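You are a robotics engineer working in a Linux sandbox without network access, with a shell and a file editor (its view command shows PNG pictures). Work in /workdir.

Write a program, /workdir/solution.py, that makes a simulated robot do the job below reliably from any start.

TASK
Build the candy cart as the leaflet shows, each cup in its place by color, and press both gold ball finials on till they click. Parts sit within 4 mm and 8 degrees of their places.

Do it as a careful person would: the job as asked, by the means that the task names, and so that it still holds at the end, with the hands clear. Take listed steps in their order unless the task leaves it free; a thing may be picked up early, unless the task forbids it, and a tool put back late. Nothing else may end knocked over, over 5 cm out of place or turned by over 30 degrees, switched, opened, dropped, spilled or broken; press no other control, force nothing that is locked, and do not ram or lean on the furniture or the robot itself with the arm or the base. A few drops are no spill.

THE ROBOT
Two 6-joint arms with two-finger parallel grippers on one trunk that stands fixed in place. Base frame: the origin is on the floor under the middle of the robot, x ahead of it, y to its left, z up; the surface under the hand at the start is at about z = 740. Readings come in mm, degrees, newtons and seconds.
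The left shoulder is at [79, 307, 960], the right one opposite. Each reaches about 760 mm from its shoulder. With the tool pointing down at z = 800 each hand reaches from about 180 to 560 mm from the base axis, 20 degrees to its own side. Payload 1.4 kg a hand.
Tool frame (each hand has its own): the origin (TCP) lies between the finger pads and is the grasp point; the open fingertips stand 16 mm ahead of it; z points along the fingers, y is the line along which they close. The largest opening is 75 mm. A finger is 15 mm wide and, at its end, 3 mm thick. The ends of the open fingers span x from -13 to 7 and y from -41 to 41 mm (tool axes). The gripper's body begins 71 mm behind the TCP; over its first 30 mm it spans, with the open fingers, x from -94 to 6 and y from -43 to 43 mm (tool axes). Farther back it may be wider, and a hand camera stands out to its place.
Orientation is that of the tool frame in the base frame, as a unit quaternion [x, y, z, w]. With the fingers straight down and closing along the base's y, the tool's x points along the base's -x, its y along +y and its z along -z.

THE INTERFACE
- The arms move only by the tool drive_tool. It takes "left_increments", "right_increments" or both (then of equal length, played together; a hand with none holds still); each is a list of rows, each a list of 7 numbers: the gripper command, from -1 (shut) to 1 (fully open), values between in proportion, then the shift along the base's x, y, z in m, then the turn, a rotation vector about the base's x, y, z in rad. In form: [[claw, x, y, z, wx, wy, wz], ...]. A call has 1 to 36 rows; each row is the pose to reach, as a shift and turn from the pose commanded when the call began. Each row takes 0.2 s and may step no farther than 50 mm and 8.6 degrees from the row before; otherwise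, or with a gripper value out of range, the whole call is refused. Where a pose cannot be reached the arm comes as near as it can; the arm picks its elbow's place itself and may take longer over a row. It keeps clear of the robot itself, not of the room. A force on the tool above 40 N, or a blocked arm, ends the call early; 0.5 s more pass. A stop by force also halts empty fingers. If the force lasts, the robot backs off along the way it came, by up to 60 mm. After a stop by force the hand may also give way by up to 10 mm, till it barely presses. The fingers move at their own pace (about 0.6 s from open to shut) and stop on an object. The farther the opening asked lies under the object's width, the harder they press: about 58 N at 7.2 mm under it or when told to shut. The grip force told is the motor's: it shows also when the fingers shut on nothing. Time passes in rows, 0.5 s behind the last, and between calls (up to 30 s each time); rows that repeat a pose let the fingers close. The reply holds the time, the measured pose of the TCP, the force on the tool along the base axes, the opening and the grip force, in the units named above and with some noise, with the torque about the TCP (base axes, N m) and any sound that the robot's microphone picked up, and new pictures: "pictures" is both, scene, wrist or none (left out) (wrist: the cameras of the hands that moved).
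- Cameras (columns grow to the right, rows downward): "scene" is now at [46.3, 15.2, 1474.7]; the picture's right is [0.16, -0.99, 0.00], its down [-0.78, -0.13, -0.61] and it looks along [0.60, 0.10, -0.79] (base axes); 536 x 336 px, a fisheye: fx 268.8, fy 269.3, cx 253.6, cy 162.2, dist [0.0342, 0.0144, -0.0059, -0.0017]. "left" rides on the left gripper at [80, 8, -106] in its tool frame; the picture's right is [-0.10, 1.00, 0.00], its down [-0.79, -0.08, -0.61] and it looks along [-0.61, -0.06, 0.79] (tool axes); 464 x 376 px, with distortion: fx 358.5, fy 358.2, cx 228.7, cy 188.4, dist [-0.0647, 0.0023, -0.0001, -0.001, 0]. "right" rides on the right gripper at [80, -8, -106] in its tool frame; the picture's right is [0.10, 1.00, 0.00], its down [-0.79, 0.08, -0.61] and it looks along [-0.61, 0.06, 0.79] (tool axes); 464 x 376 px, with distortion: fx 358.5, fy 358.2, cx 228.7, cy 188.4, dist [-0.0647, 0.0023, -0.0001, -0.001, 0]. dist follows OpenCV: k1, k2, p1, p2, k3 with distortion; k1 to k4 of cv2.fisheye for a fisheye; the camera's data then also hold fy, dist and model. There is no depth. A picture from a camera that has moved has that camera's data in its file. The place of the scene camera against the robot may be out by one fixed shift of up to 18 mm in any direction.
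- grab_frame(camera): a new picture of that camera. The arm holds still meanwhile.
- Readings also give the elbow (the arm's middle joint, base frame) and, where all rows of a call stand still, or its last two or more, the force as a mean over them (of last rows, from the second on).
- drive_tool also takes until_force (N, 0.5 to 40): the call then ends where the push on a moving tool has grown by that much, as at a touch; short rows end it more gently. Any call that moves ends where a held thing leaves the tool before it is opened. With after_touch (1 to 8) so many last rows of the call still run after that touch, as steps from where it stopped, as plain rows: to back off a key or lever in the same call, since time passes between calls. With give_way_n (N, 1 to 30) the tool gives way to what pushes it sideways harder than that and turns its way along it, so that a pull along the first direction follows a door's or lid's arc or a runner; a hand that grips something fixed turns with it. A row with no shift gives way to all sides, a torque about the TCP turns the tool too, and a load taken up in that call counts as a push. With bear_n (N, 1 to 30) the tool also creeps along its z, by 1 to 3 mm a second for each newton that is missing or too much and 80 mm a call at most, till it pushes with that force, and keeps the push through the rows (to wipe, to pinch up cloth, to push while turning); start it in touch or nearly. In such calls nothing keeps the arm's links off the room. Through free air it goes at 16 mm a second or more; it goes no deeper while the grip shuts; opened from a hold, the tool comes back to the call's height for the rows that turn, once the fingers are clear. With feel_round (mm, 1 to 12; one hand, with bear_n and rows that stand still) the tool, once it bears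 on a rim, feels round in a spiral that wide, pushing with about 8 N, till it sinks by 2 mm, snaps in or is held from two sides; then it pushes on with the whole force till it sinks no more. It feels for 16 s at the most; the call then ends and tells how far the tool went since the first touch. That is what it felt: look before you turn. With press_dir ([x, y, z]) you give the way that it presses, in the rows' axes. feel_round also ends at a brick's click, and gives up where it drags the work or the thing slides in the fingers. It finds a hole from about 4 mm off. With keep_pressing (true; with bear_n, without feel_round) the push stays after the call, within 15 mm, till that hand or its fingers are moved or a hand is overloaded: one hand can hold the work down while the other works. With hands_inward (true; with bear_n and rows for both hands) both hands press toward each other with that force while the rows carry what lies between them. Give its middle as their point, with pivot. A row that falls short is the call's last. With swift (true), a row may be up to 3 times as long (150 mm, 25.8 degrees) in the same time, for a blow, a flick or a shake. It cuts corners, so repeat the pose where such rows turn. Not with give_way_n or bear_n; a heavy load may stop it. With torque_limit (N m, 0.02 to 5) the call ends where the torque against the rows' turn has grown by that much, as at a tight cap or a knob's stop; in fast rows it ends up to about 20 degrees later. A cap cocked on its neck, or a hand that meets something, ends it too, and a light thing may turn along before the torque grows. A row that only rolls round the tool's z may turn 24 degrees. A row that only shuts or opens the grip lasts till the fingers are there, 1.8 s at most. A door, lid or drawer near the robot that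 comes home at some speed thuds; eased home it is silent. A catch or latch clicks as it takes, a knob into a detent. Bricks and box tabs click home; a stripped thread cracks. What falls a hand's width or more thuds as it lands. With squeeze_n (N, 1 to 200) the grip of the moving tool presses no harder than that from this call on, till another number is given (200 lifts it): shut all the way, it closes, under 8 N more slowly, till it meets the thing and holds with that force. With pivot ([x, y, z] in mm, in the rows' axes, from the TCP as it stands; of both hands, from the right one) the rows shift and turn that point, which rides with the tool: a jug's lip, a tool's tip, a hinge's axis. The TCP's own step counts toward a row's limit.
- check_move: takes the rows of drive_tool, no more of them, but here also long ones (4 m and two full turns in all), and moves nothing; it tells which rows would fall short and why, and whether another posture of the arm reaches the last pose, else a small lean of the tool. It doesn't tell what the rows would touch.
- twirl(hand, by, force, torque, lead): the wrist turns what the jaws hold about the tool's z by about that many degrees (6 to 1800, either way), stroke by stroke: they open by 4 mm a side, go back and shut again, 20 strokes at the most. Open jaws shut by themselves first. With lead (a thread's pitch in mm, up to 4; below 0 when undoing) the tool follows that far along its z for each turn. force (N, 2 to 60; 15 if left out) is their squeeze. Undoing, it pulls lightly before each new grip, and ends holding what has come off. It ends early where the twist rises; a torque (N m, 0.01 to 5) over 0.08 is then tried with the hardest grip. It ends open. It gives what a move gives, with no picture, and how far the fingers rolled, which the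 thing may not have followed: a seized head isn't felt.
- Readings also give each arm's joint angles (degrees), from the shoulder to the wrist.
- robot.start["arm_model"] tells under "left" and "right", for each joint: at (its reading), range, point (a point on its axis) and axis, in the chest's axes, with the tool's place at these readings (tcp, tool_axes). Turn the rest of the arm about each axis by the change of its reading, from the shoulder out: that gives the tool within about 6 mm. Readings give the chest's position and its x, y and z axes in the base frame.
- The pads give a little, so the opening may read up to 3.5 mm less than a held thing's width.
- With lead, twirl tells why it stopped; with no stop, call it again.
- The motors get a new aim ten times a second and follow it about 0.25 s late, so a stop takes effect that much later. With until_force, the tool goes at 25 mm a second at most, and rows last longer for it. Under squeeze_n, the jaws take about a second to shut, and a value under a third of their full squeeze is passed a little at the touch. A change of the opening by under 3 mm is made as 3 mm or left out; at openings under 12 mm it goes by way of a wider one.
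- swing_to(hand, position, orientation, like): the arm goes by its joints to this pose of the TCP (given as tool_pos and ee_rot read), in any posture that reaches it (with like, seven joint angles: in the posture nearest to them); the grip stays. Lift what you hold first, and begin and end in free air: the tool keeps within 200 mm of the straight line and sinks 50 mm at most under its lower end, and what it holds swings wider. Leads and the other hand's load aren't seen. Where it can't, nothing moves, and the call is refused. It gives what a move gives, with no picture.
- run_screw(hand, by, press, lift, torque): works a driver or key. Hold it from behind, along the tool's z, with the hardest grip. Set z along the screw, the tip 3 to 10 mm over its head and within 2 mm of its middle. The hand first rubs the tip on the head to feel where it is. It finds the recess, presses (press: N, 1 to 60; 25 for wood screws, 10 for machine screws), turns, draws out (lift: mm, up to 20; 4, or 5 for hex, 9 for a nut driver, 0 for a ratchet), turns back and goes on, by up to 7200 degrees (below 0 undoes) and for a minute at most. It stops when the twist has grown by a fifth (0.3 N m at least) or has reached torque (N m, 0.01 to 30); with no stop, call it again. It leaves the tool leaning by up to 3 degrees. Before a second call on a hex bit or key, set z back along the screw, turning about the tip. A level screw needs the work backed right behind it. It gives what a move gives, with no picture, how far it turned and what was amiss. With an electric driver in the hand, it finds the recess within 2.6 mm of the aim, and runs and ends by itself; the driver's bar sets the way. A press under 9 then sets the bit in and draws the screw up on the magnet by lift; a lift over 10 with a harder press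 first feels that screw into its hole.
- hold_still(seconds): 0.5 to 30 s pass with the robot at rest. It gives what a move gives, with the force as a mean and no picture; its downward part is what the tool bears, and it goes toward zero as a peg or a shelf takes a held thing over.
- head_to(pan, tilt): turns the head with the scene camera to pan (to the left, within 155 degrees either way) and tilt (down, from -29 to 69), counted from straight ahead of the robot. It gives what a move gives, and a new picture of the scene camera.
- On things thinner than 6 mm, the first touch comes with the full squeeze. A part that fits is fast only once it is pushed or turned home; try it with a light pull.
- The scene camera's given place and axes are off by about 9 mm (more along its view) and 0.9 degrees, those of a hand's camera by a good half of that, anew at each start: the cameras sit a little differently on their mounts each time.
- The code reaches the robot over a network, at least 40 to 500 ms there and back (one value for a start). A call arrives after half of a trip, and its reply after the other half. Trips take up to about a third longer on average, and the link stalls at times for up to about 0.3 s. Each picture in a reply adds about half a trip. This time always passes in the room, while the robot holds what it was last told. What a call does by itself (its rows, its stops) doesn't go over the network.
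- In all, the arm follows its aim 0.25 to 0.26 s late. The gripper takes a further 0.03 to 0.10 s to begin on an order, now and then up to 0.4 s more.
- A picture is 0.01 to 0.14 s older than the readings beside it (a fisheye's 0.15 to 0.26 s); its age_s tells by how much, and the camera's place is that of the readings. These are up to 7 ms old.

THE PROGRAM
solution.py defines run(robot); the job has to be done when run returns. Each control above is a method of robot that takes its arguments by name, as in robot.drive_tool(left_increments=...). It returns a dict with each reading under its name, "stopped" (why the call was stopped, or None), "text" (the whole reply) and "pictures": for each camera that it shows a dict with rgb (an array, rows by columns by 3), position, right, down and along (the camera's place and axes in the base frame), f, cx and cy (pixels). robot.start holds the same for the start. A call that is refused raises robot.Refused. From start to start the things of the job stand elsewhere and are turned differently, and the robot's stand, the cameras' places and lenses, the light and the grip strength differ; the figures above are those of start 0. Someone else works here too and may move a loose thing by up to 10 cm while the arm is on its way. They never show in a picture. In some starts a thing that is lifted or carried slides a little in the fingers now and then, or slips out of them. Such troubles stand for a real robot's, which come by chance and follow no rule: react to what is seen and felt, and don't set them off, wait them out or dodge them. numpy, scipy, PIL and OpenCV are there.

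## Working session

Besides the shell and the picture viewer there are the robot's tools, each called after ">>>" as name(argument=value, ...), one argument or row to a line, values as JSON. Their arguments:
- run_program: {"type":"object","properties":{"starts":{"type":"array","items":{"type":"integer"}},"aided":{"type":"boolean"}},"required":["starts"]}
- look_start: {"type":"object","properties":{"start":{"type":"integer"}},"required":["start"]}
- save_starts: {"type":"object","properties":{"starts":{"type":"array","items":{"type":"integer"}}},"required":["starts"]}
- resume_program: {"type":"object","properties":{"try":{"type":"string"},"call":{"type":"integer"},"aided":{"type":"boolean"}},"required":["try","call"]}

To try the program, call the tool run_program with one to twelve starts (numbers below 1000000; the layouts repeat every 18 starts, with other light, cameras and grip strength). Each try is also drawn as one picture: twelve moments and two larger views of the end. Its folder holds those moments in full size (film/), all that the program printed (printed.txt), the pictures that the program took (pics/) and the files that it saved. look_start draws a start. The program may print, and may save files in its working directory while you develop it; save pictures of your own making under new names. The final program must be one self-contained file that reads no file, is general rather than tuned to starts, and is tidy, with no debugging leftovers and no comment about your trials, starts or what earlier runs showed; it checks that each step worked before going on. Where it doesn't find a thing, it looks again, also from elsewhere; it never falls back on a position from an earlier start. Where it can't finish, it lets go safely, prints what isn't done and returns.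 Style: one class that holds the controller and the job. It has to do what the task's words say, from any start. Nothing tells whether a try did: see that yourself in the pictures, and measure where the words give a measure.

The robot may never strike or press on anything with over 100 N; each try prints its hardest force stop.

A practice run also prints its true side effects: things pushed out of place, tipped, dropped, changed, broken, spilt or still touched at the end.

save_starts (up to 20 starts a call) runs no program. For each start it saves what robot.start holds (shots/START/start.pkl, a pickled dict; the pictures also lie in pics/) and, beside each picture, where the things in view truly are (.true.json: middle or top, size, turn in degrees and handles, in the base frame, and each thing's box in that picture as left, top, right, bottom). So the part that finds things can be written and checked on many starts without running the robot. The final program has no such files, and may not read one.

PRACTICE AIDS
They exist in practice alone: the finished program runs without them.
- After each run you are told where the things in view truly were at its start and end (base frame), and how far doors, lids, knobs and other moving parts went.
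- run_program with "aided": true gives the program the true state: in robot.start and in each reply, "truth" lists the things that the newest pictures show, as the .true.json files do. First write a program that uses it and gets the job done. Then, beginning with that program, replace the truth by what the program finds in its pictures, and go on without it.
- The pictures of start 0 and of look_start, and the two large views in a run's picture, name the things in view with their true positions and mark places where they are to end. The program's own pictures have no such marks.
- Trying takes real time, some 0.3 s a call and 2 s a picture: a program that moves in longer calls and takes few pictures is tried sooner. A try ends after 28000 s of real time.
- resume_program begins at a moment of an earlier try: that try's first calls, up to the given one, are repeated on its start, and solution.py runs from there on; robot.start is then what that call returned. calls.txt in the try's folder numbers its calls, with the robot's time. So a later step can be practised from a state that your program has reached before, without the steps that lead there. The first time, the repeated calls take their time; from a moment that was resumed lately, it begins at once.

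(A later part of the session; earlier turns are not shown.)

```bash
cd /workdir; cat src/q1_belief.py src/q2_move.py
```

```text
# ---------------------------------------------------------------- the job

LINK_DOUBT = [spread(15, (0.3, 0.3, 0.7))] + [spread(0.3, (0.1, 0.1, offset)) for offset in (0.6, 0.8, 2, 2, 2.6)]
DROOP = (0, 0, -1.3, 1.5, 0, 0)
JOLT = spread(0.8, 0.15)
FLOOR = block(3000, 3000, TABLE - 100, TABLE - 1.5)
DETOUR, DEAD_END = 12.0, 60.0
LIFT, WIDE, LOOSE = 24.0, 14.0, 7.0
LARGE = ["leaflet", "rack", "deck", "canopy"]
SMALL = ["stand", "cradle", "teal", "orange", "purple", *NAMES["ball"], *NAMES["pin"]]
PARK = (-60, 230, 990, 0)
SURVEY = {"left": [(-5, 260, 935, -15, 0, 0), (10, 365, 965, 0, -8, 20), (42, 380, 960, 0, 10, -15),
                   (66, 290, 935, -12, 0, 10), (33, 230, 935, -18, -8, -10)],
          "right": [(-25, 225, 935, -18, 0, 10), (-15, 370, 965, 0, -8, 20), (18, 400, 950, 2, 0, -20),
                    (48, 380, 960, 0, 10, 10), (62, 260, 935, -15, 0, 10), (22, 200, 935, -20, 0, -20)]}
OFFERS = ((15, 260, 880, -20, -70, -130), (75, 480, 1040, 100, 70, 130))
AWAY = shift(z=5000)
LAG = np.array([0.26, 0.68, 0.55, 0.33, 0.42, 0.35])
SCATTER = np.array([0.07, 0.07, 0.1, 0.1, 0.05, 0.1])
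SWINGS = (0, 1.8, 1.8, 1.8, 2.5, 0, 1.8, 3, 1.8, 2.5, 1.8, 3.5)


class CartBuilder:
    """Builds the cart.

    Links, cameras and things are nodes of one tree, whose frames a Kalman filter keeps up to date
    from the pictures. So each look both finds things and calibrates the arm that took it.
    """

    def __init__(self, robot):
        self.robot, self.nodes, self.cov = robot, {}, np.zeros((0, 0))
        self.seats, self.ways, self.doubted, self.lost = {}, {}, set(), {}
        self.clicked, self.heard, self.sited, self.troubles = set(), "", False, 0
        self.random = np.random.default_rng(0)
        self.arms = {hand: make_arm(robot.start, hand) for hand in HANDS}
        for hand, arm in self.arms.items():
            for k, doubt in enumerate(LINK_DOUBT):
                self.add((hand, k), (hand, k - 1) if k else None, arm.mounts[k] @ turn(Z, DROOP[k]), doubt)
            self.add(hand, (hand, 5), arm.mounts[6], JOLT)
            arm.camera = inv(read_tool(robot.start, hand)) @ make_view(robot.start["pictures"][hand]).frame
            self.add((hand, "camera"), hand, arm.camera, spread((3, 3, 6.5), 0.5))
            arm.posture, arm.aim, arm.opening, arm.lag, arm.sag = arm.start, arm.start, 75.0, LAG, np.zeros(6)
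            truest = shift(arm.foot[0] + 380, arm.foot[1], 915) @ DOWN
            self.track(hand, truest)
            self.correct(hand, None, shift(2, 0, -1) @ truest, spread(1.5, 90))
        self.add("beam", None, SAME, spread(0, 0), KINDS["beam"])
        self.note(robot.start)

    # ------------------------------------------------------------ where things are

    def add(self, name, parent, frame, doubt, kind=None):
        """Enters a node, or starts it afresh."""
        slot = self.nodes[name].slot if name in self.nodes else slice(len(self.cov), len(self.cov) + 6)
        self.cov = np.pad(self.cov, (0, max(slot.stop - len(self.cov), 0)))
        self.cov[slot], self.cov[:, slot] = 0, 0
        self.cov[slot, slot] = doubt
        self.nodes[name] = SimpleNamespace(parent=parent, frame=frame, spin=SAME, slot=slot, kind=kind)

    def things(self):
        return [name for name, node in self.nodes.items() if node.kind]

    def lineage(self, name):
        """The nodes from the room down to this one, each with its frame in the base."""
        if name is None:
            return []
        node = self.nodes[name]
        line = self.lineage(node.parent)
        return line + [(node, (line[-1][1] @ line[-1][0].spin if line else SAME) @ node.frame)]

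    def where(self, name, reference=None):
        frame = SAME if name is None else self.lineage(name)[-1][1]
        return frame if reference is None else inv(self.where(reference)) @ frame

    def sensitivity(self, name, reference):
        """How steps of all nodes move one node against another."""
        rows, back = np.zeros((6, len(self.cov))), inv(self.where(name))
        for sign, end in ((1, name), (-1, reference)):
            for node, frame in self.lineage(end):
                rows[:, node.slot] += sign * adjoint(back @ frame)
        return rows

    def doubt(self, name, reference):
        rows = self.sensitivity(name, reference)
        return rows @ self.cov @ rows.T

    def loosen(self, name, doubt):
        self.cov[self.nodes[name].slot, self.nodes[name].slot] += doubt

    def correct(self, name, reference, frame, noise, left=0.0):
        """Takes in a node's measured frame against another; `left` is the doubt that the measurement left over."""
        before = self.doubt(name, reference) + noise
        gain = self.cov @ self.sensitivity(name, reference).T @ inv(before)
        steps = gain @ step_between(self.where(name, reference), frame)
        self.cov -= gain @ (before - left) @ gain.T
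        self.cov = (self.cov + self.cov.T) / 2
        for node in self.nodes.values():
            node.frame = moved(node.frame, steps[node.slot])

    def hand_to(self, name, parent):
        """From now on the thing goes with this parent."""
        node, change = self.nodes[name], np.eye(len(self.cov))
        change[node.slot] = self.sensitivity(name, parent)
        node.frame, node.parent = self.where(name, parent), parent
        self.cov = change @ self.cov @ change.T

    def track(self, hand, tool):
        """Takes in a reading of the tool's frame. What the calibration misses changes as the arm moves."""
        arm, node = self.arms[hand], self.nodes[hand]
        posture = solve(arm, arm.mounts, tool)[0][0]
        kept = np.exp(-norm(posture - arm.posture) / 60)
        node.frame = moved(arm.mounts[6], kept * step_between(arm.mounts[6], node.frame))
        self.cov[node.slot] *= kept
        self.cov[:, node.slot] *= kept
        self.loosen(hand, (1 - kept ** 2) * JOLT)
        arm.posture = posture
        for k, angle in enumerate(posture):
            self.nodes[hand, k].spin = turn(Z, angle)

    def note(self, reply):
        for hand, arm in self.arms.items():
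            self.track(hand, read_tool(reply, hand))
            arm.width = reply[hand + "_width"]
        return reply

    def mounts(self, hand):
        return [self.nodes[hand, k].frame for k in range(6)] + [self.nodes[hand].frame]

    def postures(self, hand, tools):
        return solve(self.arms[hand], self.mounts(hand), tools)

    # ------------------------------------------------------------ moving an arm

    def divide(self, hand, postures, mm, degrees):
        """The postures after the first, with more between them so that no step is longer than given."""
        tools, fine = chain(self.arms[hand].mounts, postures)[:, 6], []
        for k, (a, b) in enumerate(zip(postures, postures[1:])):
            far, turned = gap(tools[k], tools[k + 1])
            count = int(np.ceil(max(far / mm, turned / degrees, np.abs(b - a).max() / degrees, 0.1)))
            fine += list(np.linspace(a, b, count + 1)[1:])
        return fine

    def send(self, hand, aims, **options):
        """Commands joint angles row by row. Returns the last reply, and whether the arm was held up."""
        arm = self.arms[hand]
        aims = self.divide(hand, [arm.aim] + self.divide(hand, [arm.aim] + list(aims), 46, 8), 49, 8.5)
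        for first in range(0, len(aims), 36):
            start, *tools = chain(arm.mounts, [arm.aim] + aims[first:first + 36])[:, 6]
            rows = [[arm.opening / 37.5 - 1, *(tool - start)[:3, 3] / 1000, *turn_vector(tool @ inv(start))] for tool in tools]
            reply = self.note(self.robot.drive_tool(**{hand + "_increments": rows}, pictures="none", **options))
            self.heard += reply.get("heard", "")
            reply["halted"] = reply["stopped"] or any("out of reach" in key for key in reply)
            arm.aim = arm.posture if reply["halted"] else aims[first:first + 36][-1]
            if reply["halted"]:
                break
        return reply

    def follow(self, hand, postures, pace=40.0, learn=0.3, strain=0):
        """Runs through postures. Each joint that moves is commanded ahead by as much as its friction makes it lag;
        the others are left to their friction. How far they end from their aims is learnt at the given rate."""
        arm = self.arms[hand]
        last, side, run, aims = arm.posture, np.zeros(6), np.zeros(6), []
        for posture in self.divide(hand, [arm.posture] + list(postures), pace, min(7, pace / 4)):
            step = np.where(np.abs(posture - last) > 0.05, posture - last, 0)
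            side, run = np.where(step != 0, np.sign(step), side), np.where(step * run < 0, step, run + step)
            if not aims:
                aims.append(last + arm.sag + 0.6 * side * arm.lag)
            last = last + step
            aims.append(last + arm.sag + side * arm.lag)
        reply = self.send(hand, aims + np.linspace(0, 3, len(aims)).clip(0, 1)[:, None] * strain)
        if not reply["halted"]:
            short = learn * np.clip(last - arm.posture, -2, 2)
            arm.sag = arm.sag + short * np.where(side != 0, 1, 0.5)
            arm.lag = arm.lag + 0.25 * short * side * (np.abs(run) > 1)
        return reply

    def glide(self, hand, tools, pace, learn=0.3, strain=0):
        """Takes the tool through frames in straight lines."""
        frames, last = [], self.where(hand)
        for tool in np.reshape(tools, (-1, 4, 4)):
            step = step_between(last, tool)
            frames += [moved(last, part * step) for part in np.linspace(0, 1, int(norm(step[:3]) / 12) + 2)[1:]]
            last = tool
        postures, room = self.postures(hand, frames)
        self.expect(room.min() > -3, f"the {hand} arm can't reach")
        return self.follow(hand, np.clip(postures, *(self.arms[hand].limits + [0.3, -0.3]).T), pace, learn, strain)

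    def slopes(self, hand, point):
        """How a point on the tool shifts and turns with each joint, per radian."""
        frames = chain(self.mounts(hand), self.arms[hand].posture)[0]
        axes = frames[:6, :3, 2]
        return np.c_[np.cross(axes, carry(frames[6], point) - frames[:6, :3, 3]), axes].T

    def few_joints(self, hand, tool, point, along, span):
        """How far a point on the tool is from where that tool frame would have it, and the surest step to there: each
        joint that moves adds its scatter. A miss along the given direction counts less; a turn about it `span` mm a radian."""
        arm, axial, now = self.arms[hand], np.outer(along, along), self.where(hand)
        weights = block_diag(np.eye(3) - 0.7 * axial, 20 * np.eye(3) + (span - 20) * axial)
        miss = weights @ np.r_[carry(tool, point) - carry(now, point), turn_vector(tool @ inv(now))]
        room, plans = np.minimum(arm.posture - arm.limits[:, 0], arm.limits[:, 1] - arm.posture), []
        for used in list(itertools.product((0, 1), repeat=6))[1:]:
            slopes = np.radians(weights @ self.slopes(hand, point)) * used
            step = np.clip(np.linalg.solve(slopes.T @ slopes + 0.01 * np.eye(6), slopes.T @ miss), -room - 0.3, room + 0.3)
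            plans.append((norm(slopes @ step - miss) ** 2 + norm(slopes * SCATTER) ** 2, step))
        return norm(miss), min(plans, key=lambda plan: plan[0])[1]

    def nudge(self, hand, tool, point, along, play, span=20):
        """Corrects the arm till a point on the tool is within `play` of where that tool frame would have it."""
        for tries in range(7):
            miss, step = self.few_joints(hand, tool, point, along, span)
            if miss < play + 0.06 * tries:
                break
            self.follow(hand, [self.arms[hand].posture + 0.9 * step], learn=0.35)

    def strain(self, hand, point, force):
        """By how much the joints have to be commanded ahead for a point on the tool to push with a force."""
        return np.degrees(force @ self.slopes(hand, point)[:3] / STIFFNESS)

    def set_fingers(self, hand, opening, squeeze=200):
        arm = self.arms[hand]
        arm.opening = float(np.clip(opening, 0, 75))
        return self.send(hand, [arm.aim] * (4 if opening else 8), squeeze_n=squeeze)
```

```bash
cd /workdir; cat src/q3_look.py
```

```text
    # ------------------------------------------------------------ looking

    def snap(self, camera):
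        view = make_view(self.robot.grab_frame(camera=camera)["pictures"][camera])
        view.camera = (camera, "camera")
        if camera in HANDS:
            self.track(camera, view.frame @ inv(self.arms[camera].camera))
            view.valid[int(project(view, carry(self.where(camera, view.camera), SLIDER))[1]):] = False
        elif view.camera not in self.nodes or gap(view.frame, self.where(view.camera))[1] > 5:
            self.add(view.camera, None, view.frame, spread(9, 0.8))
        view.postures = {hand: arm.posture for hand, arm in self.arms.items()}
        return view

    def recall(self, views):
        """Goes through earlier pictures, with the arms as they stood for each."""
        now = {hand: arm.posture for hand, arm in self.arms.items()}
        for view in [*views, None]:
            for hand, posture in (view.postures if view else now).items():
                self.track(hand, chain(self.arms[hand].mounts, posture)[0, 6])
            if view:
                yield view

    def family(self, name):
        """A thing and all things that go with it."""
        return [name] + [member for other in self.things() if self.nodes[other].parent == name for member in self.family(other)]

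    def bodies(self, names, reference):
        bodies = []
        for name in names:
            frame = self.where(name, reference)
            if name in HANDS:
                bodies += [(FINGERS[side], frame @ shift(y=side * self.arms[name].width / 2)) for side in FINGERS]
            else:
                bodies.append((self.nodes[name].kind.mesh, frame))
        return bodies

    def shape(self, name):
        return GRIPPER if name in HANDS else self.nodes[name].kind

    def in_view(self, view, name):
        shape = self.shape(name)
        centre = carry(self.where(name, view.camera), shape.middle)
        return (np.abs(centre[:2]) < centre[2] * view.size / (2 * view.f) + 1.3 * shape.radius).all()

    def scenery(self, view, skip=()):
        """A drawing of what the picture should show, without the skipped things. The arms only hide what is behind them."""
        names = [name for name in (*self.things(), *HANDS) if name not in skip and self.in_view(view, name)]
        drawn = render(view, self.bodies(names, view.camera))
        drawn.names = [name for name in names for _ in range(2 if name in HANDS else 1)]
        for hand in HANDS:
            for point, radius in self.balls(hand):
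                point = carry(inv(self.where(view.camera)), point)
                if radius and point[2] > radius + 15:
                    disc = np.zeros(view.valid.shape, np.uint8)
                    cv2.circle(disc, project(view, point).astype(int).tolist(), int(view.f * radius / point[2]), 1, -1)
                    np.maximum(drawn.near, disc / np.float32(point[2] - radius / 2), out=drawn.near)
        return drawn

    def match(self, view, name, slack=0.0):
        """Fits a thing to a picture. `slack` is doubt to be added for the try."""
        shape, guess = self.shape(name), self.where(name, view.camera)
        centre = carry(guess, shape.middle)
        ray, pixel = guess[:3, :3].T @ unit(centre), norm(centre) / view.f
        size = min(shape.radius, 120) / pixel
        noise = spread(np.hypot(shape.rough, 0.25 * pixel), np.degrees((0.3 + shape.rough / pixel / 2) / size))
        noise[:3, :3] += np.outer(ray, ray) * (np.hypot(0.5, shape.rough / pixel / 2) * norm(centre) / size) ** 2
        cov = self.doubt(name, view.camera) + noise + slack
        search = min(2.5 * np.sqrt(np.trace(cov[:3, :3]) - ray @ cov[:3, :3] @ ray) / pixel, 60)
        twist = cov[3:, 3:] @ ray / np.sqrt(ray @ cov[3:, 3:] @ ray)
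        names = self.family(name) if search > 8 and name not in HANDS else [name]
        parts, behind = self.bodies(names, name), self.scenery(view, names)
        starts = [guess @ turn(k * twist) for k in ((0, -1.2, 1.2) if norm(twist) * size > 4 else (0,))]
        result = max((fit(view, parts, guess, cov, behind, search * (search > 2.5), start) for start in starts), key=merit)
        if search > 8 and result.count:
            result = fit(view, parts, guess, cov, behind, 3, result.frame)
        result.noise, result.needed = noise, max(shape.needs, np.interp(search, (8, 30), (0.3, 0.42)))
        return result

    def observe(self, view, name, slack=None):
        """Takes in where a picture shows a thing. True: it was found; False: it is missing; None: the picture can't tell.
        With `slack` it is also sought so much farther off, if it is missing or in a hand."""
        result = self.match(view, name)
        if result.count < 20:
            return None
        missing = merit(result) < result.needed
        if slack is not None and (missing or self.nodes[name].parent in HANDS):
            wide = self.match(view, name, slack)
            off = step_between(self.where(name, view.camera), wide.frame)
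            slid = merit(wide) > merit(result) + 0.06 and off @ inv(self.doubt(name, view.camera) + wide.noise) @ off > 20
            if wide.count >= 20 and merit(wide) > wide.needed and (missing or slid):
                self.loosen(name, slack)
                result, missing = wide, False
        if not missing:
            self.correct(name, view.camera, result.frame, result.noise, result.cov)
        return not missing

    def shown(self, view):
        """The things that the picture should show, the largest first."""
        drawn = self.scenery(view)
        owners = np.searchsorted(drawn.firsts, drawn.face[drawn.face > 0], "right") - 1
        areas = np.bincount(owners, minlength=len(drawn.names))
        return [drawn.names[k] for k in np.argsort(-areas) if areas[k] > 60 and drawn.names[k] not in (*HANDS, "beam")]

    def take_in(self, view, skip=()):
        """Takes in all that a picture shows, and notes what it lacks."""
        for name in self.shown(view):
            if name not in skip:
                self.tally(name, self.observe(view, name))
        return view

    def tally(self, name, seen):
        if seen is not None:
            (self.doubted.discard if seen else self.doubted.add)(name)
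        return seen

    def rate(self, name, views):
        """The share of a thing's edges that pictures show where it is thought to be, and its fit to each picture."""
        fits = [(self.match(view, name), view) for view in self.recall(views) if self.in_view(view, name)]
        return sum(merit(result) * result.count for result, _ in fits) / (sum(result.count for result, _ in fits) + 3), fits

    def find(self, name, views, area=WORKPLACE, needed=0.38, fallen=False):
        """Searches pictures for a thing that lies on the table, or that has fallen and may lie anyhow.
        If no new place fits better than the old, that one is kept."""
        node, cov, names = self.nodes[name], self.cov.copy(), self.family(name)
        shape = node.kind
        sights = [make_sight(view, self.where(view.camera), self.scenery(view, names)) for view in self.recall(views)]
        places = [(score, frame, False) for score, frame in tumble(sights, shape, area, self.table, self.random)] if fallen else []
        for rest in shape.rests:
            upright = [turned for turned in rest @ shape.turns @ inv(rest) if turned[2, 2] > 0.999]
            bodies = [(mesh, rest @ frame) for mesh, frame in self.bodies(names, name)]
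            period = 360 / len(upright) if len(upright) < 3 else 1
            places += [(score, frame @ rest, True) for score, frame in sweep(sights, bodies, shape.radius, period, area)]
        before, tried = self.rate(name, views)[0], []
        for score, frame, level in places:
            if score > max(0.15 if level else 0.04, 0.65 * max(other[0] for other in places if other[2] == level)):
                self.lay(name, frame, level=level)
                edges, fits = self.rate(name, views)
                tried.append((edges - 0.06 * (not level), fits, score, frame, level))
        edges, fits, _, frame, level = max(tried, key=lambda place: place[0] + place[2] / 2 * (not fallen), default=[0] * 5)
        if edges < max(needed, before + 0.05):
            self.nodes[name], self.cov = node, cov
            return before > 0.35
        self.lay(name, frame, 30, 20, level)
        self.seats.pop(name, None)
        fits.sort(key=lambda pair: -pair[0].count * (merit(pair[0]) - 0.3))
        for view in self.recall(view for _, view in fits):
            if view is fits[0][1]:
                self.correct(name, view.camera, fits[0][0].frame, fits[0][0].noise, fits[0][0].cov)
            else:
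                self.observe(view, name)
        return True

    def flat_doubt(self, frame, mm, degrees):
        """The doubt of a thing at a frame that may have slid and turned on a level top."""
        level = adjoint(pose(rotation=frame[:3, :3].T))
        return level @ spread((mm, mm, 0.1), (0.05, 0.05, degrees)) @ level.T

    def lay(self, name, frame, mm=4, degrees=4, level=True):
        """Takes a thing to lie loose at about this frame: level on the table, or anyhow."""
        shape = KINDS[name.split()[0]]
        anyhow = adjoint(pose(shape.middle)) @ spread(0.7 * mm, 1.5 * degrees) @ adjoint(pose(shape.middle)).T
        self.add(name, None, frame, self.flat_doubt(frame, mm, degrees) if level else anyhow, shape)

    def look(self, camera, *names):
        """Takes a picture in, the named things first. Returns what it tells of each of these."""
        self.latest = self.snap(camera)
        seen = [self.tally(name, self.observe(self.latest, name, self.leeway(name))) for name in names]
        self.take_in(self.latest, names)
        return seen

    def leeway(self, name):
        """How far a thing may have slid unnoticed: in the fingers, on the table, or in its seat."""
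        parent = self.nodes[name].parent
        if parent in HANDS:
            change = adjoint(self.where(parent, name))
            return change @ spread((4, 0.3, 4), (2, 8, 2)) @ change.T
        return spread(3, 4) if parent else self.flat_doubt(self.where(name), 8, 4)

    def recheck(self):
        """Searches for the loose things that the last pictures lacked. Tells whether one of them was found elsewhere."""
        names = [name for name in self.layout() if name in self.doubted and self.nodes[name].kind.grips and not self.nodes[name].parent]
        views, before = [self.latest, self.snap("scene")] if names else [], self.layout()
        for name in names:
            edges, fits = self.rate(name, views)
            if edges < self.nodes[name].kind.needs + 0.05 and sum(result.count for result, _ in fits) > 40:
                self.find(name, views, around(self.where(name)), 0.48)
        self.doubted.clear()
        return any(gap(frame, self.where(name))[0] > 10 for name, frame in before.items() if name in names)

    def stance(self, hand, swing, reach, height, tilt, lean=0, roll=0):
        """A tool frame, given from the arm's foot and mirrored for the right arm."""
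        side = 1 if hand == "left" else -1
        return (shift(*self.arms[hand].foot[:2]) @ turn(Z, -side * swing) @ shift(reach, 0, height)
                @ turn(X, side * lean) @ turn(Y, -tilt) @ DOWN @ turn(Z, side * roll))

    def park(self, hand):
        self.go(hand, self.stance(hand, *PARK))

    def scan(self):
        """Pictures of the whole table from both hands. Each search that fails shifts the viewpoints."""
        views = []
        for hand in HANDS:
            self.set_fingers(hand, 75)
            for stance in SURVEY[hand]:
                with contextlib.suppress(RuntimeError):
                    self.go(hand, self.stance(hand, *stance + self.random.normal(0, (5, 15, 0, 4, 3, 10)) * min(self.troubles, 1)))
                    views.append(self.snap(hand))
                    self.observe(views[-1], hand)
            self.park(hand)
        return views

    def survey(self):
        """Looks over the table with all three cameras, and finds the kit."""
        for hand in HANDS:
            self.park(hand)
        self.note(self.robot.head_to(pan=0, tilt=55))
        views = [self.snap("scene")] + self.scan()
        for name in LARGE + SMALL:
            self.lay(name, AWAY)
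        for name, (holder, frame) in PACKED.items():
            self.add(name, holder, frame, spread(0.7, (1, 13 if "wheel" in name else 0.5, 0.5)), KINDS[name.split()[0]])
        for name in LARGE:
            self.find(name, views[:1])
        for view in self.recall(views[1:]):
            self.take_in(view)
        self.lost = {name: None for name in LARGE[1:] + SMALL if not self.find(name, views)}
        self.table = table_outline(make_sight(views[0], self.where(views[0].camera), self.scenery(views[0])))
        self.doubted.clear()

    def circle(self, point):
        """Pictures of a point from up to three sides."""
        views, taken = [], []
        for hand in sorted(HANDS, key=lambda hand: abs(self.arms[hand].foot[1] - point[1])):
            self.set_fingers(hand, 75)
            for _, azimuth, tool in self.viewpoints(hand, point, (260, 310), (50, 65)):
                if len(views) < 3 and all(abs(wrap(azimuth - other)) > 50 for other in taken):
                    taken.append(azimuth)
                    with contextlib.suppress(RuntimeError):
                        self.go(hand, tool)
                        views.append(self.take_in(self.snap(hand), self.lost))
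            self.park(hand)
        return views

    def search(self, name):
        """Looks for a thing that isn't where it was thought to be: near there first, then all over the table."""
        last, needed = self.lost[name], 0.52 if self.nodes[name].parent else 0.38
        for hand in HANDS:
            self.park(hand)
        views = [self.take_in(self.snap("scene"), self.lost)]
        if last is not None:
            views += self.circle(np.r_[last[:2, 3], TABLE + 30])
        if last is None or not (self.find_held(name, views) or self.find(name, views, around(last), needed, True)):
            views += [self.take_in(view, self.lost) for view in self.recall(self.scan())]
            found = self.find(name, views, WORKPLACE, needed, last is not None)
            self.expect(found or self.nodes[name].parent, f"the {name} is nowhere to be seen")
        del self.lost[name]

    def find_held(self, name, views):
        """Looks for a part in the empty holders and seats that take its kind."""
        part, node, cov = name.split()[0], self.nodes[name], self.cov.copy()
        places = [(place.base, place.frame) for place in LEAFLET.get(part, ())]
        for base, frame in places + [PACKED[other] for other in NAMES.get(part, ()) if other in PACKED]:
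            if all(gap(frame, self.where(other, base))[0] > 15 for other in NAMES[part] if other != name):
                self.add(name, base, frame, spread(2, (3, 13 if part == "wheel" else 3, 3)), node.kind)
                if self.rate(name, views)[0] > 0.48 and any([self.observe(view, name) for view in self.recall(views)]):
                    return True
        self.nodes[name], self.cov = node, cov
        return False
```

```bash
cd /workdir; cat src/q4_plan.py
```

```text
    # ------------------------------------------------------------ planning

    def outline(self, hand, postures, opening=None):
        """Balls that enclose an arm at these postures, and its gripper at an opening: their places and their radii."""
        frames = chain(self.mounts(hand), postures)
        parts = [(carry_all(frames[:, link], place[None]), [radius]) for link, place, radius in self.arms[hand].balls]
        if opening is not None:
            places, radii = gripper_balls(round(opening))
            parts.append((carry_all(frames[:, 6], places), radii))
        return np.concatenate([points for points, _ in parts], 1), np.concatenate([radii for _, radii in parts])

    def balls(self, hand):
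        points, radii = self.outline(hand, self.arms[hand].posture, self.arms[hand].width)
        return list(zip(points[0], radii))

    def layout(self):
        """The frames of all things that no hand holds."""
        held = [member for hand in HANDS for member in self.family(hand)]
        return {name: self.where(name) for name in self.things() if name not in held}

    def blocks(self, layout, skip=None):
        return [FLOOR] + [(frame @ place, size) for name, frame in layout.items() if name != skip
                          for place, size in self.nodes[name].kind.blocks]

    def options(self, hand, name, frame, out, layout, play):
        """The cost of each grip at each turn of a thing at a frame, where it is to be taken or left."""
        shape, blocks = self.nodes[name].kind, self.blocks(layout, name)
        stations = grip_stations(shape, frame, out)
        postures, room = self.postures(hand, stations)
        costs = penalty(room.reshape(stations.shape[:3]).min(2)) + [[grip.cost / 2] for grip in shape.grips]
        if name in NAMES["ball"] and frame[2, 3] > TABLE + 100:
            costs += softness(self.mounts(hand), postures[::5]).reshape(costs.shape)
        costs += penalty(clearance(carry(frame, shape.hull) + [[out], [out + 35 * Z]], 0, blocks[1:]).min() - 2) / 4
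        costs += crowding(shape, frame, stations, blocks, play, np.isfinite(costs))
        costs += self.random.random(costs.shape) * min(self.troubles // 2, 2)
        good = np.isfinite(costs)
        postures = postures.reshape(*costs.shape, 5, 6)[good][:, ::2].reshape(-1, 6)
        costs[good] += penalty(clearance(*self.outline(hand, postures), blocks).reshape(-1, 3).min(1))
        return costs

    def takes(self, name, layout):
        """The costs for each hand to take a thing, and the packed part that the other hand has to lift for that, if any."""
        near = [other for other in PACKED if other in layout and other not in (name, *self.seats) and gap(layout[other], layout[name])[0] < 100]
        for blocker in [None] + near:
            rest = {other: frame for other, frame in layout.items() if other != blocker}
            costs = {hand: self.options(hand, name, layout[name], LIFT * Z, rest, WIDE) for hand in HANDS}
            for hand in HANDS if blocker else ():
                costs[hand] += self.options(OTHER[hand], blocker, layout[blocker], LIFT * Z, layout, WIDE).min()
            if any(np.isfinite(cost).any() for cost in costs.values()):
                break
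        return costs, blocker

    def make_way(self, hand, name, costs, number, blocker=None):
        """A way to hold a thing: by the grip of that number, at the turn that costs least."""
        shape = self.nodes[name].kind
        grip, taken = shape.grips[number], shape.turns[costs[number].argmin()]
        return SimpleNamespace(cost=costs[number].min(), hand=hand, name=name, number=number, grip=grip, taken=taken,
                               hold=taken @ grip.frame, turned=SAME, cameras=[hand], blocker=blocker)

    def best_way(self, name, goal, out, layout, hands=HANDS):
        """The best way to bring a thing to a goal in one grip."""
        (costs, blocker), ways = self.takes(name, layout), []
        for hand in hands:
            leave = self.options(hand, name, goal, out, layout, LOOSE) if np.isfinite(costs[hand]).any() else costs[hand]
            both = costs[hand] + leave.min(1, keepdims=True)
            ways.append(self.make_way(hand, name, both, both.min(1).argmin(), blocker))
            ways[-1].turned = self.nodes[name].kind.turns[leave[ways[-1].number].argmin()] @ inv(ways[-1].taken)
        return min(ways, key=lambda way: way.cost)

    def leaves(self, hand, name, place):
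        """The cost of each grip at each turn for leaving a thing at a place."""
        base = self.where(place.base)
        return self.options(hand, name, base @ place.frame, base[:3, :3] @ place.out, self.layout(), LOOSE)

    def suits(self, way, place):
        """Tells whether a thing that is held this way can be left at a place, and turns the way for that."""
        costs = self.leaves(way.hand, way.name, place)[way.number]
        way.turned = self.nodes[way.name].kind.turns[costs.argmin()] @ inv(way.taken)
        return np.isfinite(costs.min())

    def meeting(self, way, hold, onward):
        """The best way for the other hand to take a thing over, with the tool frame at which the giver has to offer it.
        `hold` is the giver's frame on the thing, and `onward` the cost of going on with each grip."""
        giver, taker, shape = way.hand, OTHER[way.hand], self.nodes[way.name].kind
        back, stations = shift(z=-way.grip.depth - HOVER), grip_stations(shape, SAME, 0 * Z)
        gripper = [(tool @ pose(place), [0, 0, 0, 0, max(radius, 2.5)]) for tool in (hold, hold @ back)
                   for place, radius in zip(*gripper_balls(round(min(way.grip.width + LOOSE, 75))))]
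        costs = 2 * crowding(shape, SAME, stations, gripper, WIDE) + onward[:, None]
        pairs = np.unravel_index(np.argsort(costs + self.random.random(costs.shape), axis=None)[:50], costs.shape)
        offers = np.array([self.stance(giver, *stance) for stance in self.random.uniform(*OFFERS, (1200, 6))])
        postures, room = self.postures(giver, np.stack([offers, offers @ back], 1))
        scene, good = self.blocks(self.layout(), way.name), room.reshape(-1, 2).min(1) > 8
        offers, postures = offers[good], postures[::2][good]
        good = np.minimum(clearance(*self.outline(giver, postures, 75), scene), clearance(carry_all(offers @ inv(hold), shape.hull), 0, scene)) > 25
        offers, postures = offers[good][:300], postures[good][:300]
        reaches, room = self.postures(taker, (offers @ inv(hold))[:, None, None] @ stations[pairs][:, :3:2])
        totals = costs[pairs] + 3 * penalty(room.reshape(len(offers), -1, 2).min(2) - 4) + offers[:, 2, 3:] / 100 - 9
        for k, j in zip(*np.unravel_index(np.argsort(totals, axis=None)[:60], totals.shape)):
            points, radii = self.outline(giver, postures[k])
            arm = [(pose(point), [0, 0, 0, 0, radius]) for point, radius in zip(points[0], radii)]
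            if clearance(*self.outline(taker, reaches.reshape(*totals.shape, 2, 6)[k, j], 75), scene + arm).min() > 25:
                chosen = np.full(costs.shape, np.inf)
                chosen[pairs[0][j], pairs[1][j]] = totals[k, j]
                return self.make_way(taker, way.name, chosen, pairs[0][j]), offers[k]
        return SimpleNamespace(cost=np.inf), None

    def way_to(self, name, place, layout):
        base = layout.get(place.base, SAME)
        return self.best_way(name, base @ place.frame, base[:3, :3] @ place.out, layout)

    def effort(self, name, place, layout):
        """The cost of fitting a part, if need be by setting it down on the way."""
        cost, goal = self.way_to(name, place, layout).cost, layout[place.base] @ place.frame
        if np.isfinite(cost) or name in PACKED:
            return min(cost, DEAD_END)
        take = min(costs.min() for costs in self.takes(name, layout)[0].values())
        leave = min(self.options(hand, name, goal, place.out, layout, LOOSE).min() for hand in HANDS)
        return min(take + DETOUR + leave, DEAD_END)

    def pairing(self, names, seats, layout):
        """Shares like parts among their seats: the cost, and the pairs (name, seat) in their best order."""
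        plans = []
        for order in itertools.permutations(names):
            cost, then = 0, dict(layout)
            for name, place in zip(order, seats):
                cost += self.effort(name, place, then)
                then[name] = then[place.base] @ place.frame
            plans.append((cost, list(zip(order, seats))))
        return min(plans, key=lambda plan: plan[0])

    def site_costs(self, sites, part, seats, cart, layout):
        """What a step of the leaflet would cost in reach, with the deck at each of the sites."""
        shape, names = KINDS[part], NAMES.get(part, [part])
        table = np.full((len(sites), len(names), len(seats)), DEAD_END)
        takes = [self.takes(name, layout)[0] for name in names]
        cap = np.inf if part == "deck" or names[0] in PACKED else DETOUR
        takes = {hand: np.minimum([take[hand].min(1) for take in takes], cap) for hand in HANDS}
        for k, place in enumerate(seats):
            frame = cart.get(place.base, shift(z=TABLE + 66)) @ place.frame
            stations = grip_stations(shape, frame, place.out)
            snug = crowding(shape, frame, stations, self.blocks(cart), LOOSE)
            for hand, take in takes.items():
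                grips, turns = np.nonzero(np.isfinite(snug) & np.isfinite(take).any(0)[:, None])
                if len(grips):
                    postures, room = self.postures(hand, sites[:, None, None] @ stations[grips, turns][:, 2::2])
                    costs = penalty(room.reshape(len(sites), -1, 2).min(2)) + snug[grips, turns]
                    if part == "ball":
                        costs += softness(self.mounts(hand), postures[::2]).reshape(costs.shape)
                    table[:, :, k] = np.minimum(table[:, :, k], (costs[:, None] + take[:, grips]).min(2))
            cart[names[k]] = frame
        return np.minimum(np.einsum("kii->k", table), np.einsum("kii->k", table[:, ::-1]))

    def site_room(self, sites, layout):
        """What it would cost in room to stand the deck at each of the sites, by the time that each part is taken."""
        rims = [carry(place.frame @ pose(part * place.out), KINDS["wheel"].hull) for place in LEAFLET["wheel"] for part in (0, 0.5, 1)]
        bare, wheeled = KINDS["deck"].hull, np.vstack(rims[::3] + [KINDS["deck"].hull])
        swept, wheeled = [carry_all(sites @ shift(z=TABLE + 66), points[np.unique(np.round(points / 12), axis=0, return_index=True)[1]])
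                          for points in (np.vstack(rims + [bare]), wheeled)]
        costs = 3 * penalty(clearance(swept, 0, self.blocks(layout, "deck")[1:]) - 5)
        costs += 3 * penalty(inland(self.table, carry_all(sites, np.array([(x, y, 0) for x in (-90, 90) for y in (-45, 45)]))) - 20)
        columns = [(shift(*layout[name][:2, 3], TABLE) @ turn(Z, heading(layout[name])) @ shift(z=100), [a, b, 100, radius, 0])
                   for part, (a, b, radius) in ROOM.items() for name in NAMES[part] if name in layout]
        return costs + np.interp(clearance(wheeled, 0, columns), (0, 10, 30), (DEAD_END, 4, 0))

    def choose_site(self):
        """The place for the deck from which the arms reach all seats best. None: where it stands."""
        layout, high = self.layout(), shift(z=TABLE + 66)
        here = shift(*layout["deck"][:2, 3]) @ turn(Z, heading(layout["deck"]))
        sites = np.array([here] + [shift(x, y) @ turn(Z, yaw) for x in range(270, 560, 20) for y in range(-140, 200, 20) for yaw in range(0, 360, 15)])
        costs, cart = self.site_room(sites, layout), {}
        for part, seats in {"deck": [seat(SAME, LIFT)], **LEAFLET}.items():
            alive = np.flatnonzero(costs < costs.min() + 0.8 * DEAD_END)
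            costs[np.setdiff1d(np.arange(len(sites)), alive)] = np.inf
            costs[alive] += self.site_costs(sites[alive], part, seats, cart, layout) * ((alive > 0) | (part != "deck"))
        tried = []
        while len(tried) < 16 and np.isfinite(costs.min()) and sum(cost < costs.min() + 8 for cost, _ in tried) < 2:
            site = sites[costs.argmin()]
            costs[(norm(sites[:, :3, 3] - site[:3, 3], axis=1) < 25) & (sites[:, :2, 0] @ site[:2, 0] > 0.9)] = np.inf
            site = None if np.allclose(site, here) else site @ high
            tried.append((self.rehearse(site, layout), site))
        return min(tried, key=lambda pair: pair[0], default=(0, None))[1]

    def rehearse(self, site, layout):
        """The cost of the whole job, with the deck first moved to a site."""
        cost, layout = 0, dict(layout)
        if site is not None:
            cost, layout["deck"] = self.best_way("deck", site, LIFT * Z, layout).cost, site
        for part, seats in LEAFLET.items() if np.isfinite(cost) else ():
            more, pairs = self.pairing(NAMES[part], seats, layout)
            layout.update({name: layout[place.base] @ place.frame for name, place in pairs})
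            cost += more
        return cost

    def load(self, hand):
        """The thing in a hand, or None."""
        return next((name for name in self.things() if self.nodes[name].parent == hand), None)

    def arm_blocks(self, hand, puff):
        """An arm as blocks, taken to be thicker by `puff`."""
        return [(pose(point), [0, 0, 0, 0, radius + puff]) for k, (point, radius) in enumerate(self.balls(hand)) if radius or k % 7 == 0]

    def obstacles(self, hand, puff=10):
        """All that an arm has to keep away from."""
        things = {name: self.where(name) for name in self.things() if name not in self.family(hand)}
        return self.blocks(things) + self.arm_blocks(OTHER[hand], puff)

    def viewpoints(self, hand, point, distances, elevations):
        """Tool frames from which the hand's camera has a free sight of a point, as (cost, azimuth, frame)."""
        sights = np.array(list(itertools.product(range(0, 360, 15), elevations, distances)))
        cameras = np.array([pose(point) @ turn(Z, azimuth) @ turn(Y, down) @ shift(-distance) for azimuth, down, distance in sights])
        tools = cameras @ turn(Y, -66) @ DOWN @ pose(-self.arms[hand].camera[:3, 3])
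        postures, room = self.postures(hand, tools)
        costs, arm = penalty(room - 2), self.arm_blocks(OTHER[hand], 0)
        good = np.isfinite(costs)
        lines = point + np.linspace(0.25, 1, 12)[:, None] * (cameras[good, None, :3, 3] - point)
        costs[good] += 4 * penalty(self.margins(hand, postures[good], self.obstacles(hand, 25)) - 15) + 8 * penalty(clearance(lines, 0, arm))
        return [(costs[k], sights[k, 0], tools[k]) for k in np.argsort(costs) if np.isfinite(costs[k])]

    def margins(self, hand, postures, blocks):
        """How far an arm and its load keep from blocks at these postures; a cup may not tip, either."""
        arm, name = self.arms[hand], self.load(hand)
        free = clearance(*self.outline(hand, postures, max(arm.opening, arm.width)), blocks)
        if name:
            shape, frames = self.nodes[name].kind, chain(self.mounts(hand), postures)[:, 6] @ self.where(name, hand)
            free = np.minimum(free, clearance(carry_all(frames, shape.hull), 0, blocks))
            free[(frames[:, 2, 2] < np.cos(np.radians(shape.tips))) & self.ways[hand].upright] = -FAR
        return free

    def route(self, hand, goal, margin):
        """Postures that lead to a goal and keep a margin from everything, or None."""
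        arm, blocks = self.arms[hand], self.obstacles(hand)
        line, vias = chain(self.mounts(hand), np.linspace(arm.posture, goal, 5))[:, 6], []
        for tool, up, back, tip in itertools.product(line, (0, 25, 60, 110, 170), (0, 60, 140), (0, 18, 40)):
            outward = unit([*(tool[:2, 3] - arm.foot[:2]), 0])
            vias.append(pose(tool[:3, 3] + up * Z - back * outward) @ turn(np.cross(outward, Z), tip) @ pose(rotation=tool[:3, :3]))
        vias += [shift(x, y, 10) @ tool for tool in line[::4] for x, y in ring(40, count=6)]
        vias, room = self.postures(hand, vias + list(line[::4] @ shift(z=-30)))
        vias, at_ends = vias[room > 2], self.margins(hand, np.array([arm.posture, goal]), blocks)

        def clear(postures):
            away = norm(chain(self.mounts(hand), postures)[:, 6, None, :3, 3] - line[::4, :3, 3], axis=2)
            return self.margins(hand, postures, blocks) > np.minimum((np.minimum(at_ends, 12) - 2 + away / 5).min(1), margin)

        stops = np.vstack([arm.posture, goal, vias[clear(vias)] if len(vias) else vias])
        lengths = norm((stops[:, None] - stops) * [1, 1, 1, 0.6, 0.5, 0.3], axis=2) + 5
        checked = set()
        while len(checked) < 400:
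            before, path = dijkstra(lengths, indices=0, return_predecessors=True)[1], [1]
            if before[1] < 0:
                break
            while path[0]:
                path.insert(0, before[path[0]])
            for a, b in zip(path, path[1:]):
                if (a, b) not in checked and not clear(np.array(self.divide(hand, stops[[a, b]], 12, 3))).all():
                    lengths[a, b] = lengths[b, a] = np.inf
                checked.add((a, b))
            if np.isfinite(lengths[path[:-1], path[1:]]).all():
                return stops[path[1:]]
        return None

    def go(self, hand, tool):
        """Takes the tool to a frame, round whatever is in the way."""
        (goal,), (room,) = self.postures(hand, tool)
        for margin in (25, 12, 6) if room > 0 else ():
            path = self.route(hand, goal, margin)
            if path is not None:
                self.expect(not self.follow(hand, np.repeat(path, 2, axis=0))["halted"], f"the {hand} arm was held up")
                return
        self.expect(False, f"the {hand} arm has no free way")
```

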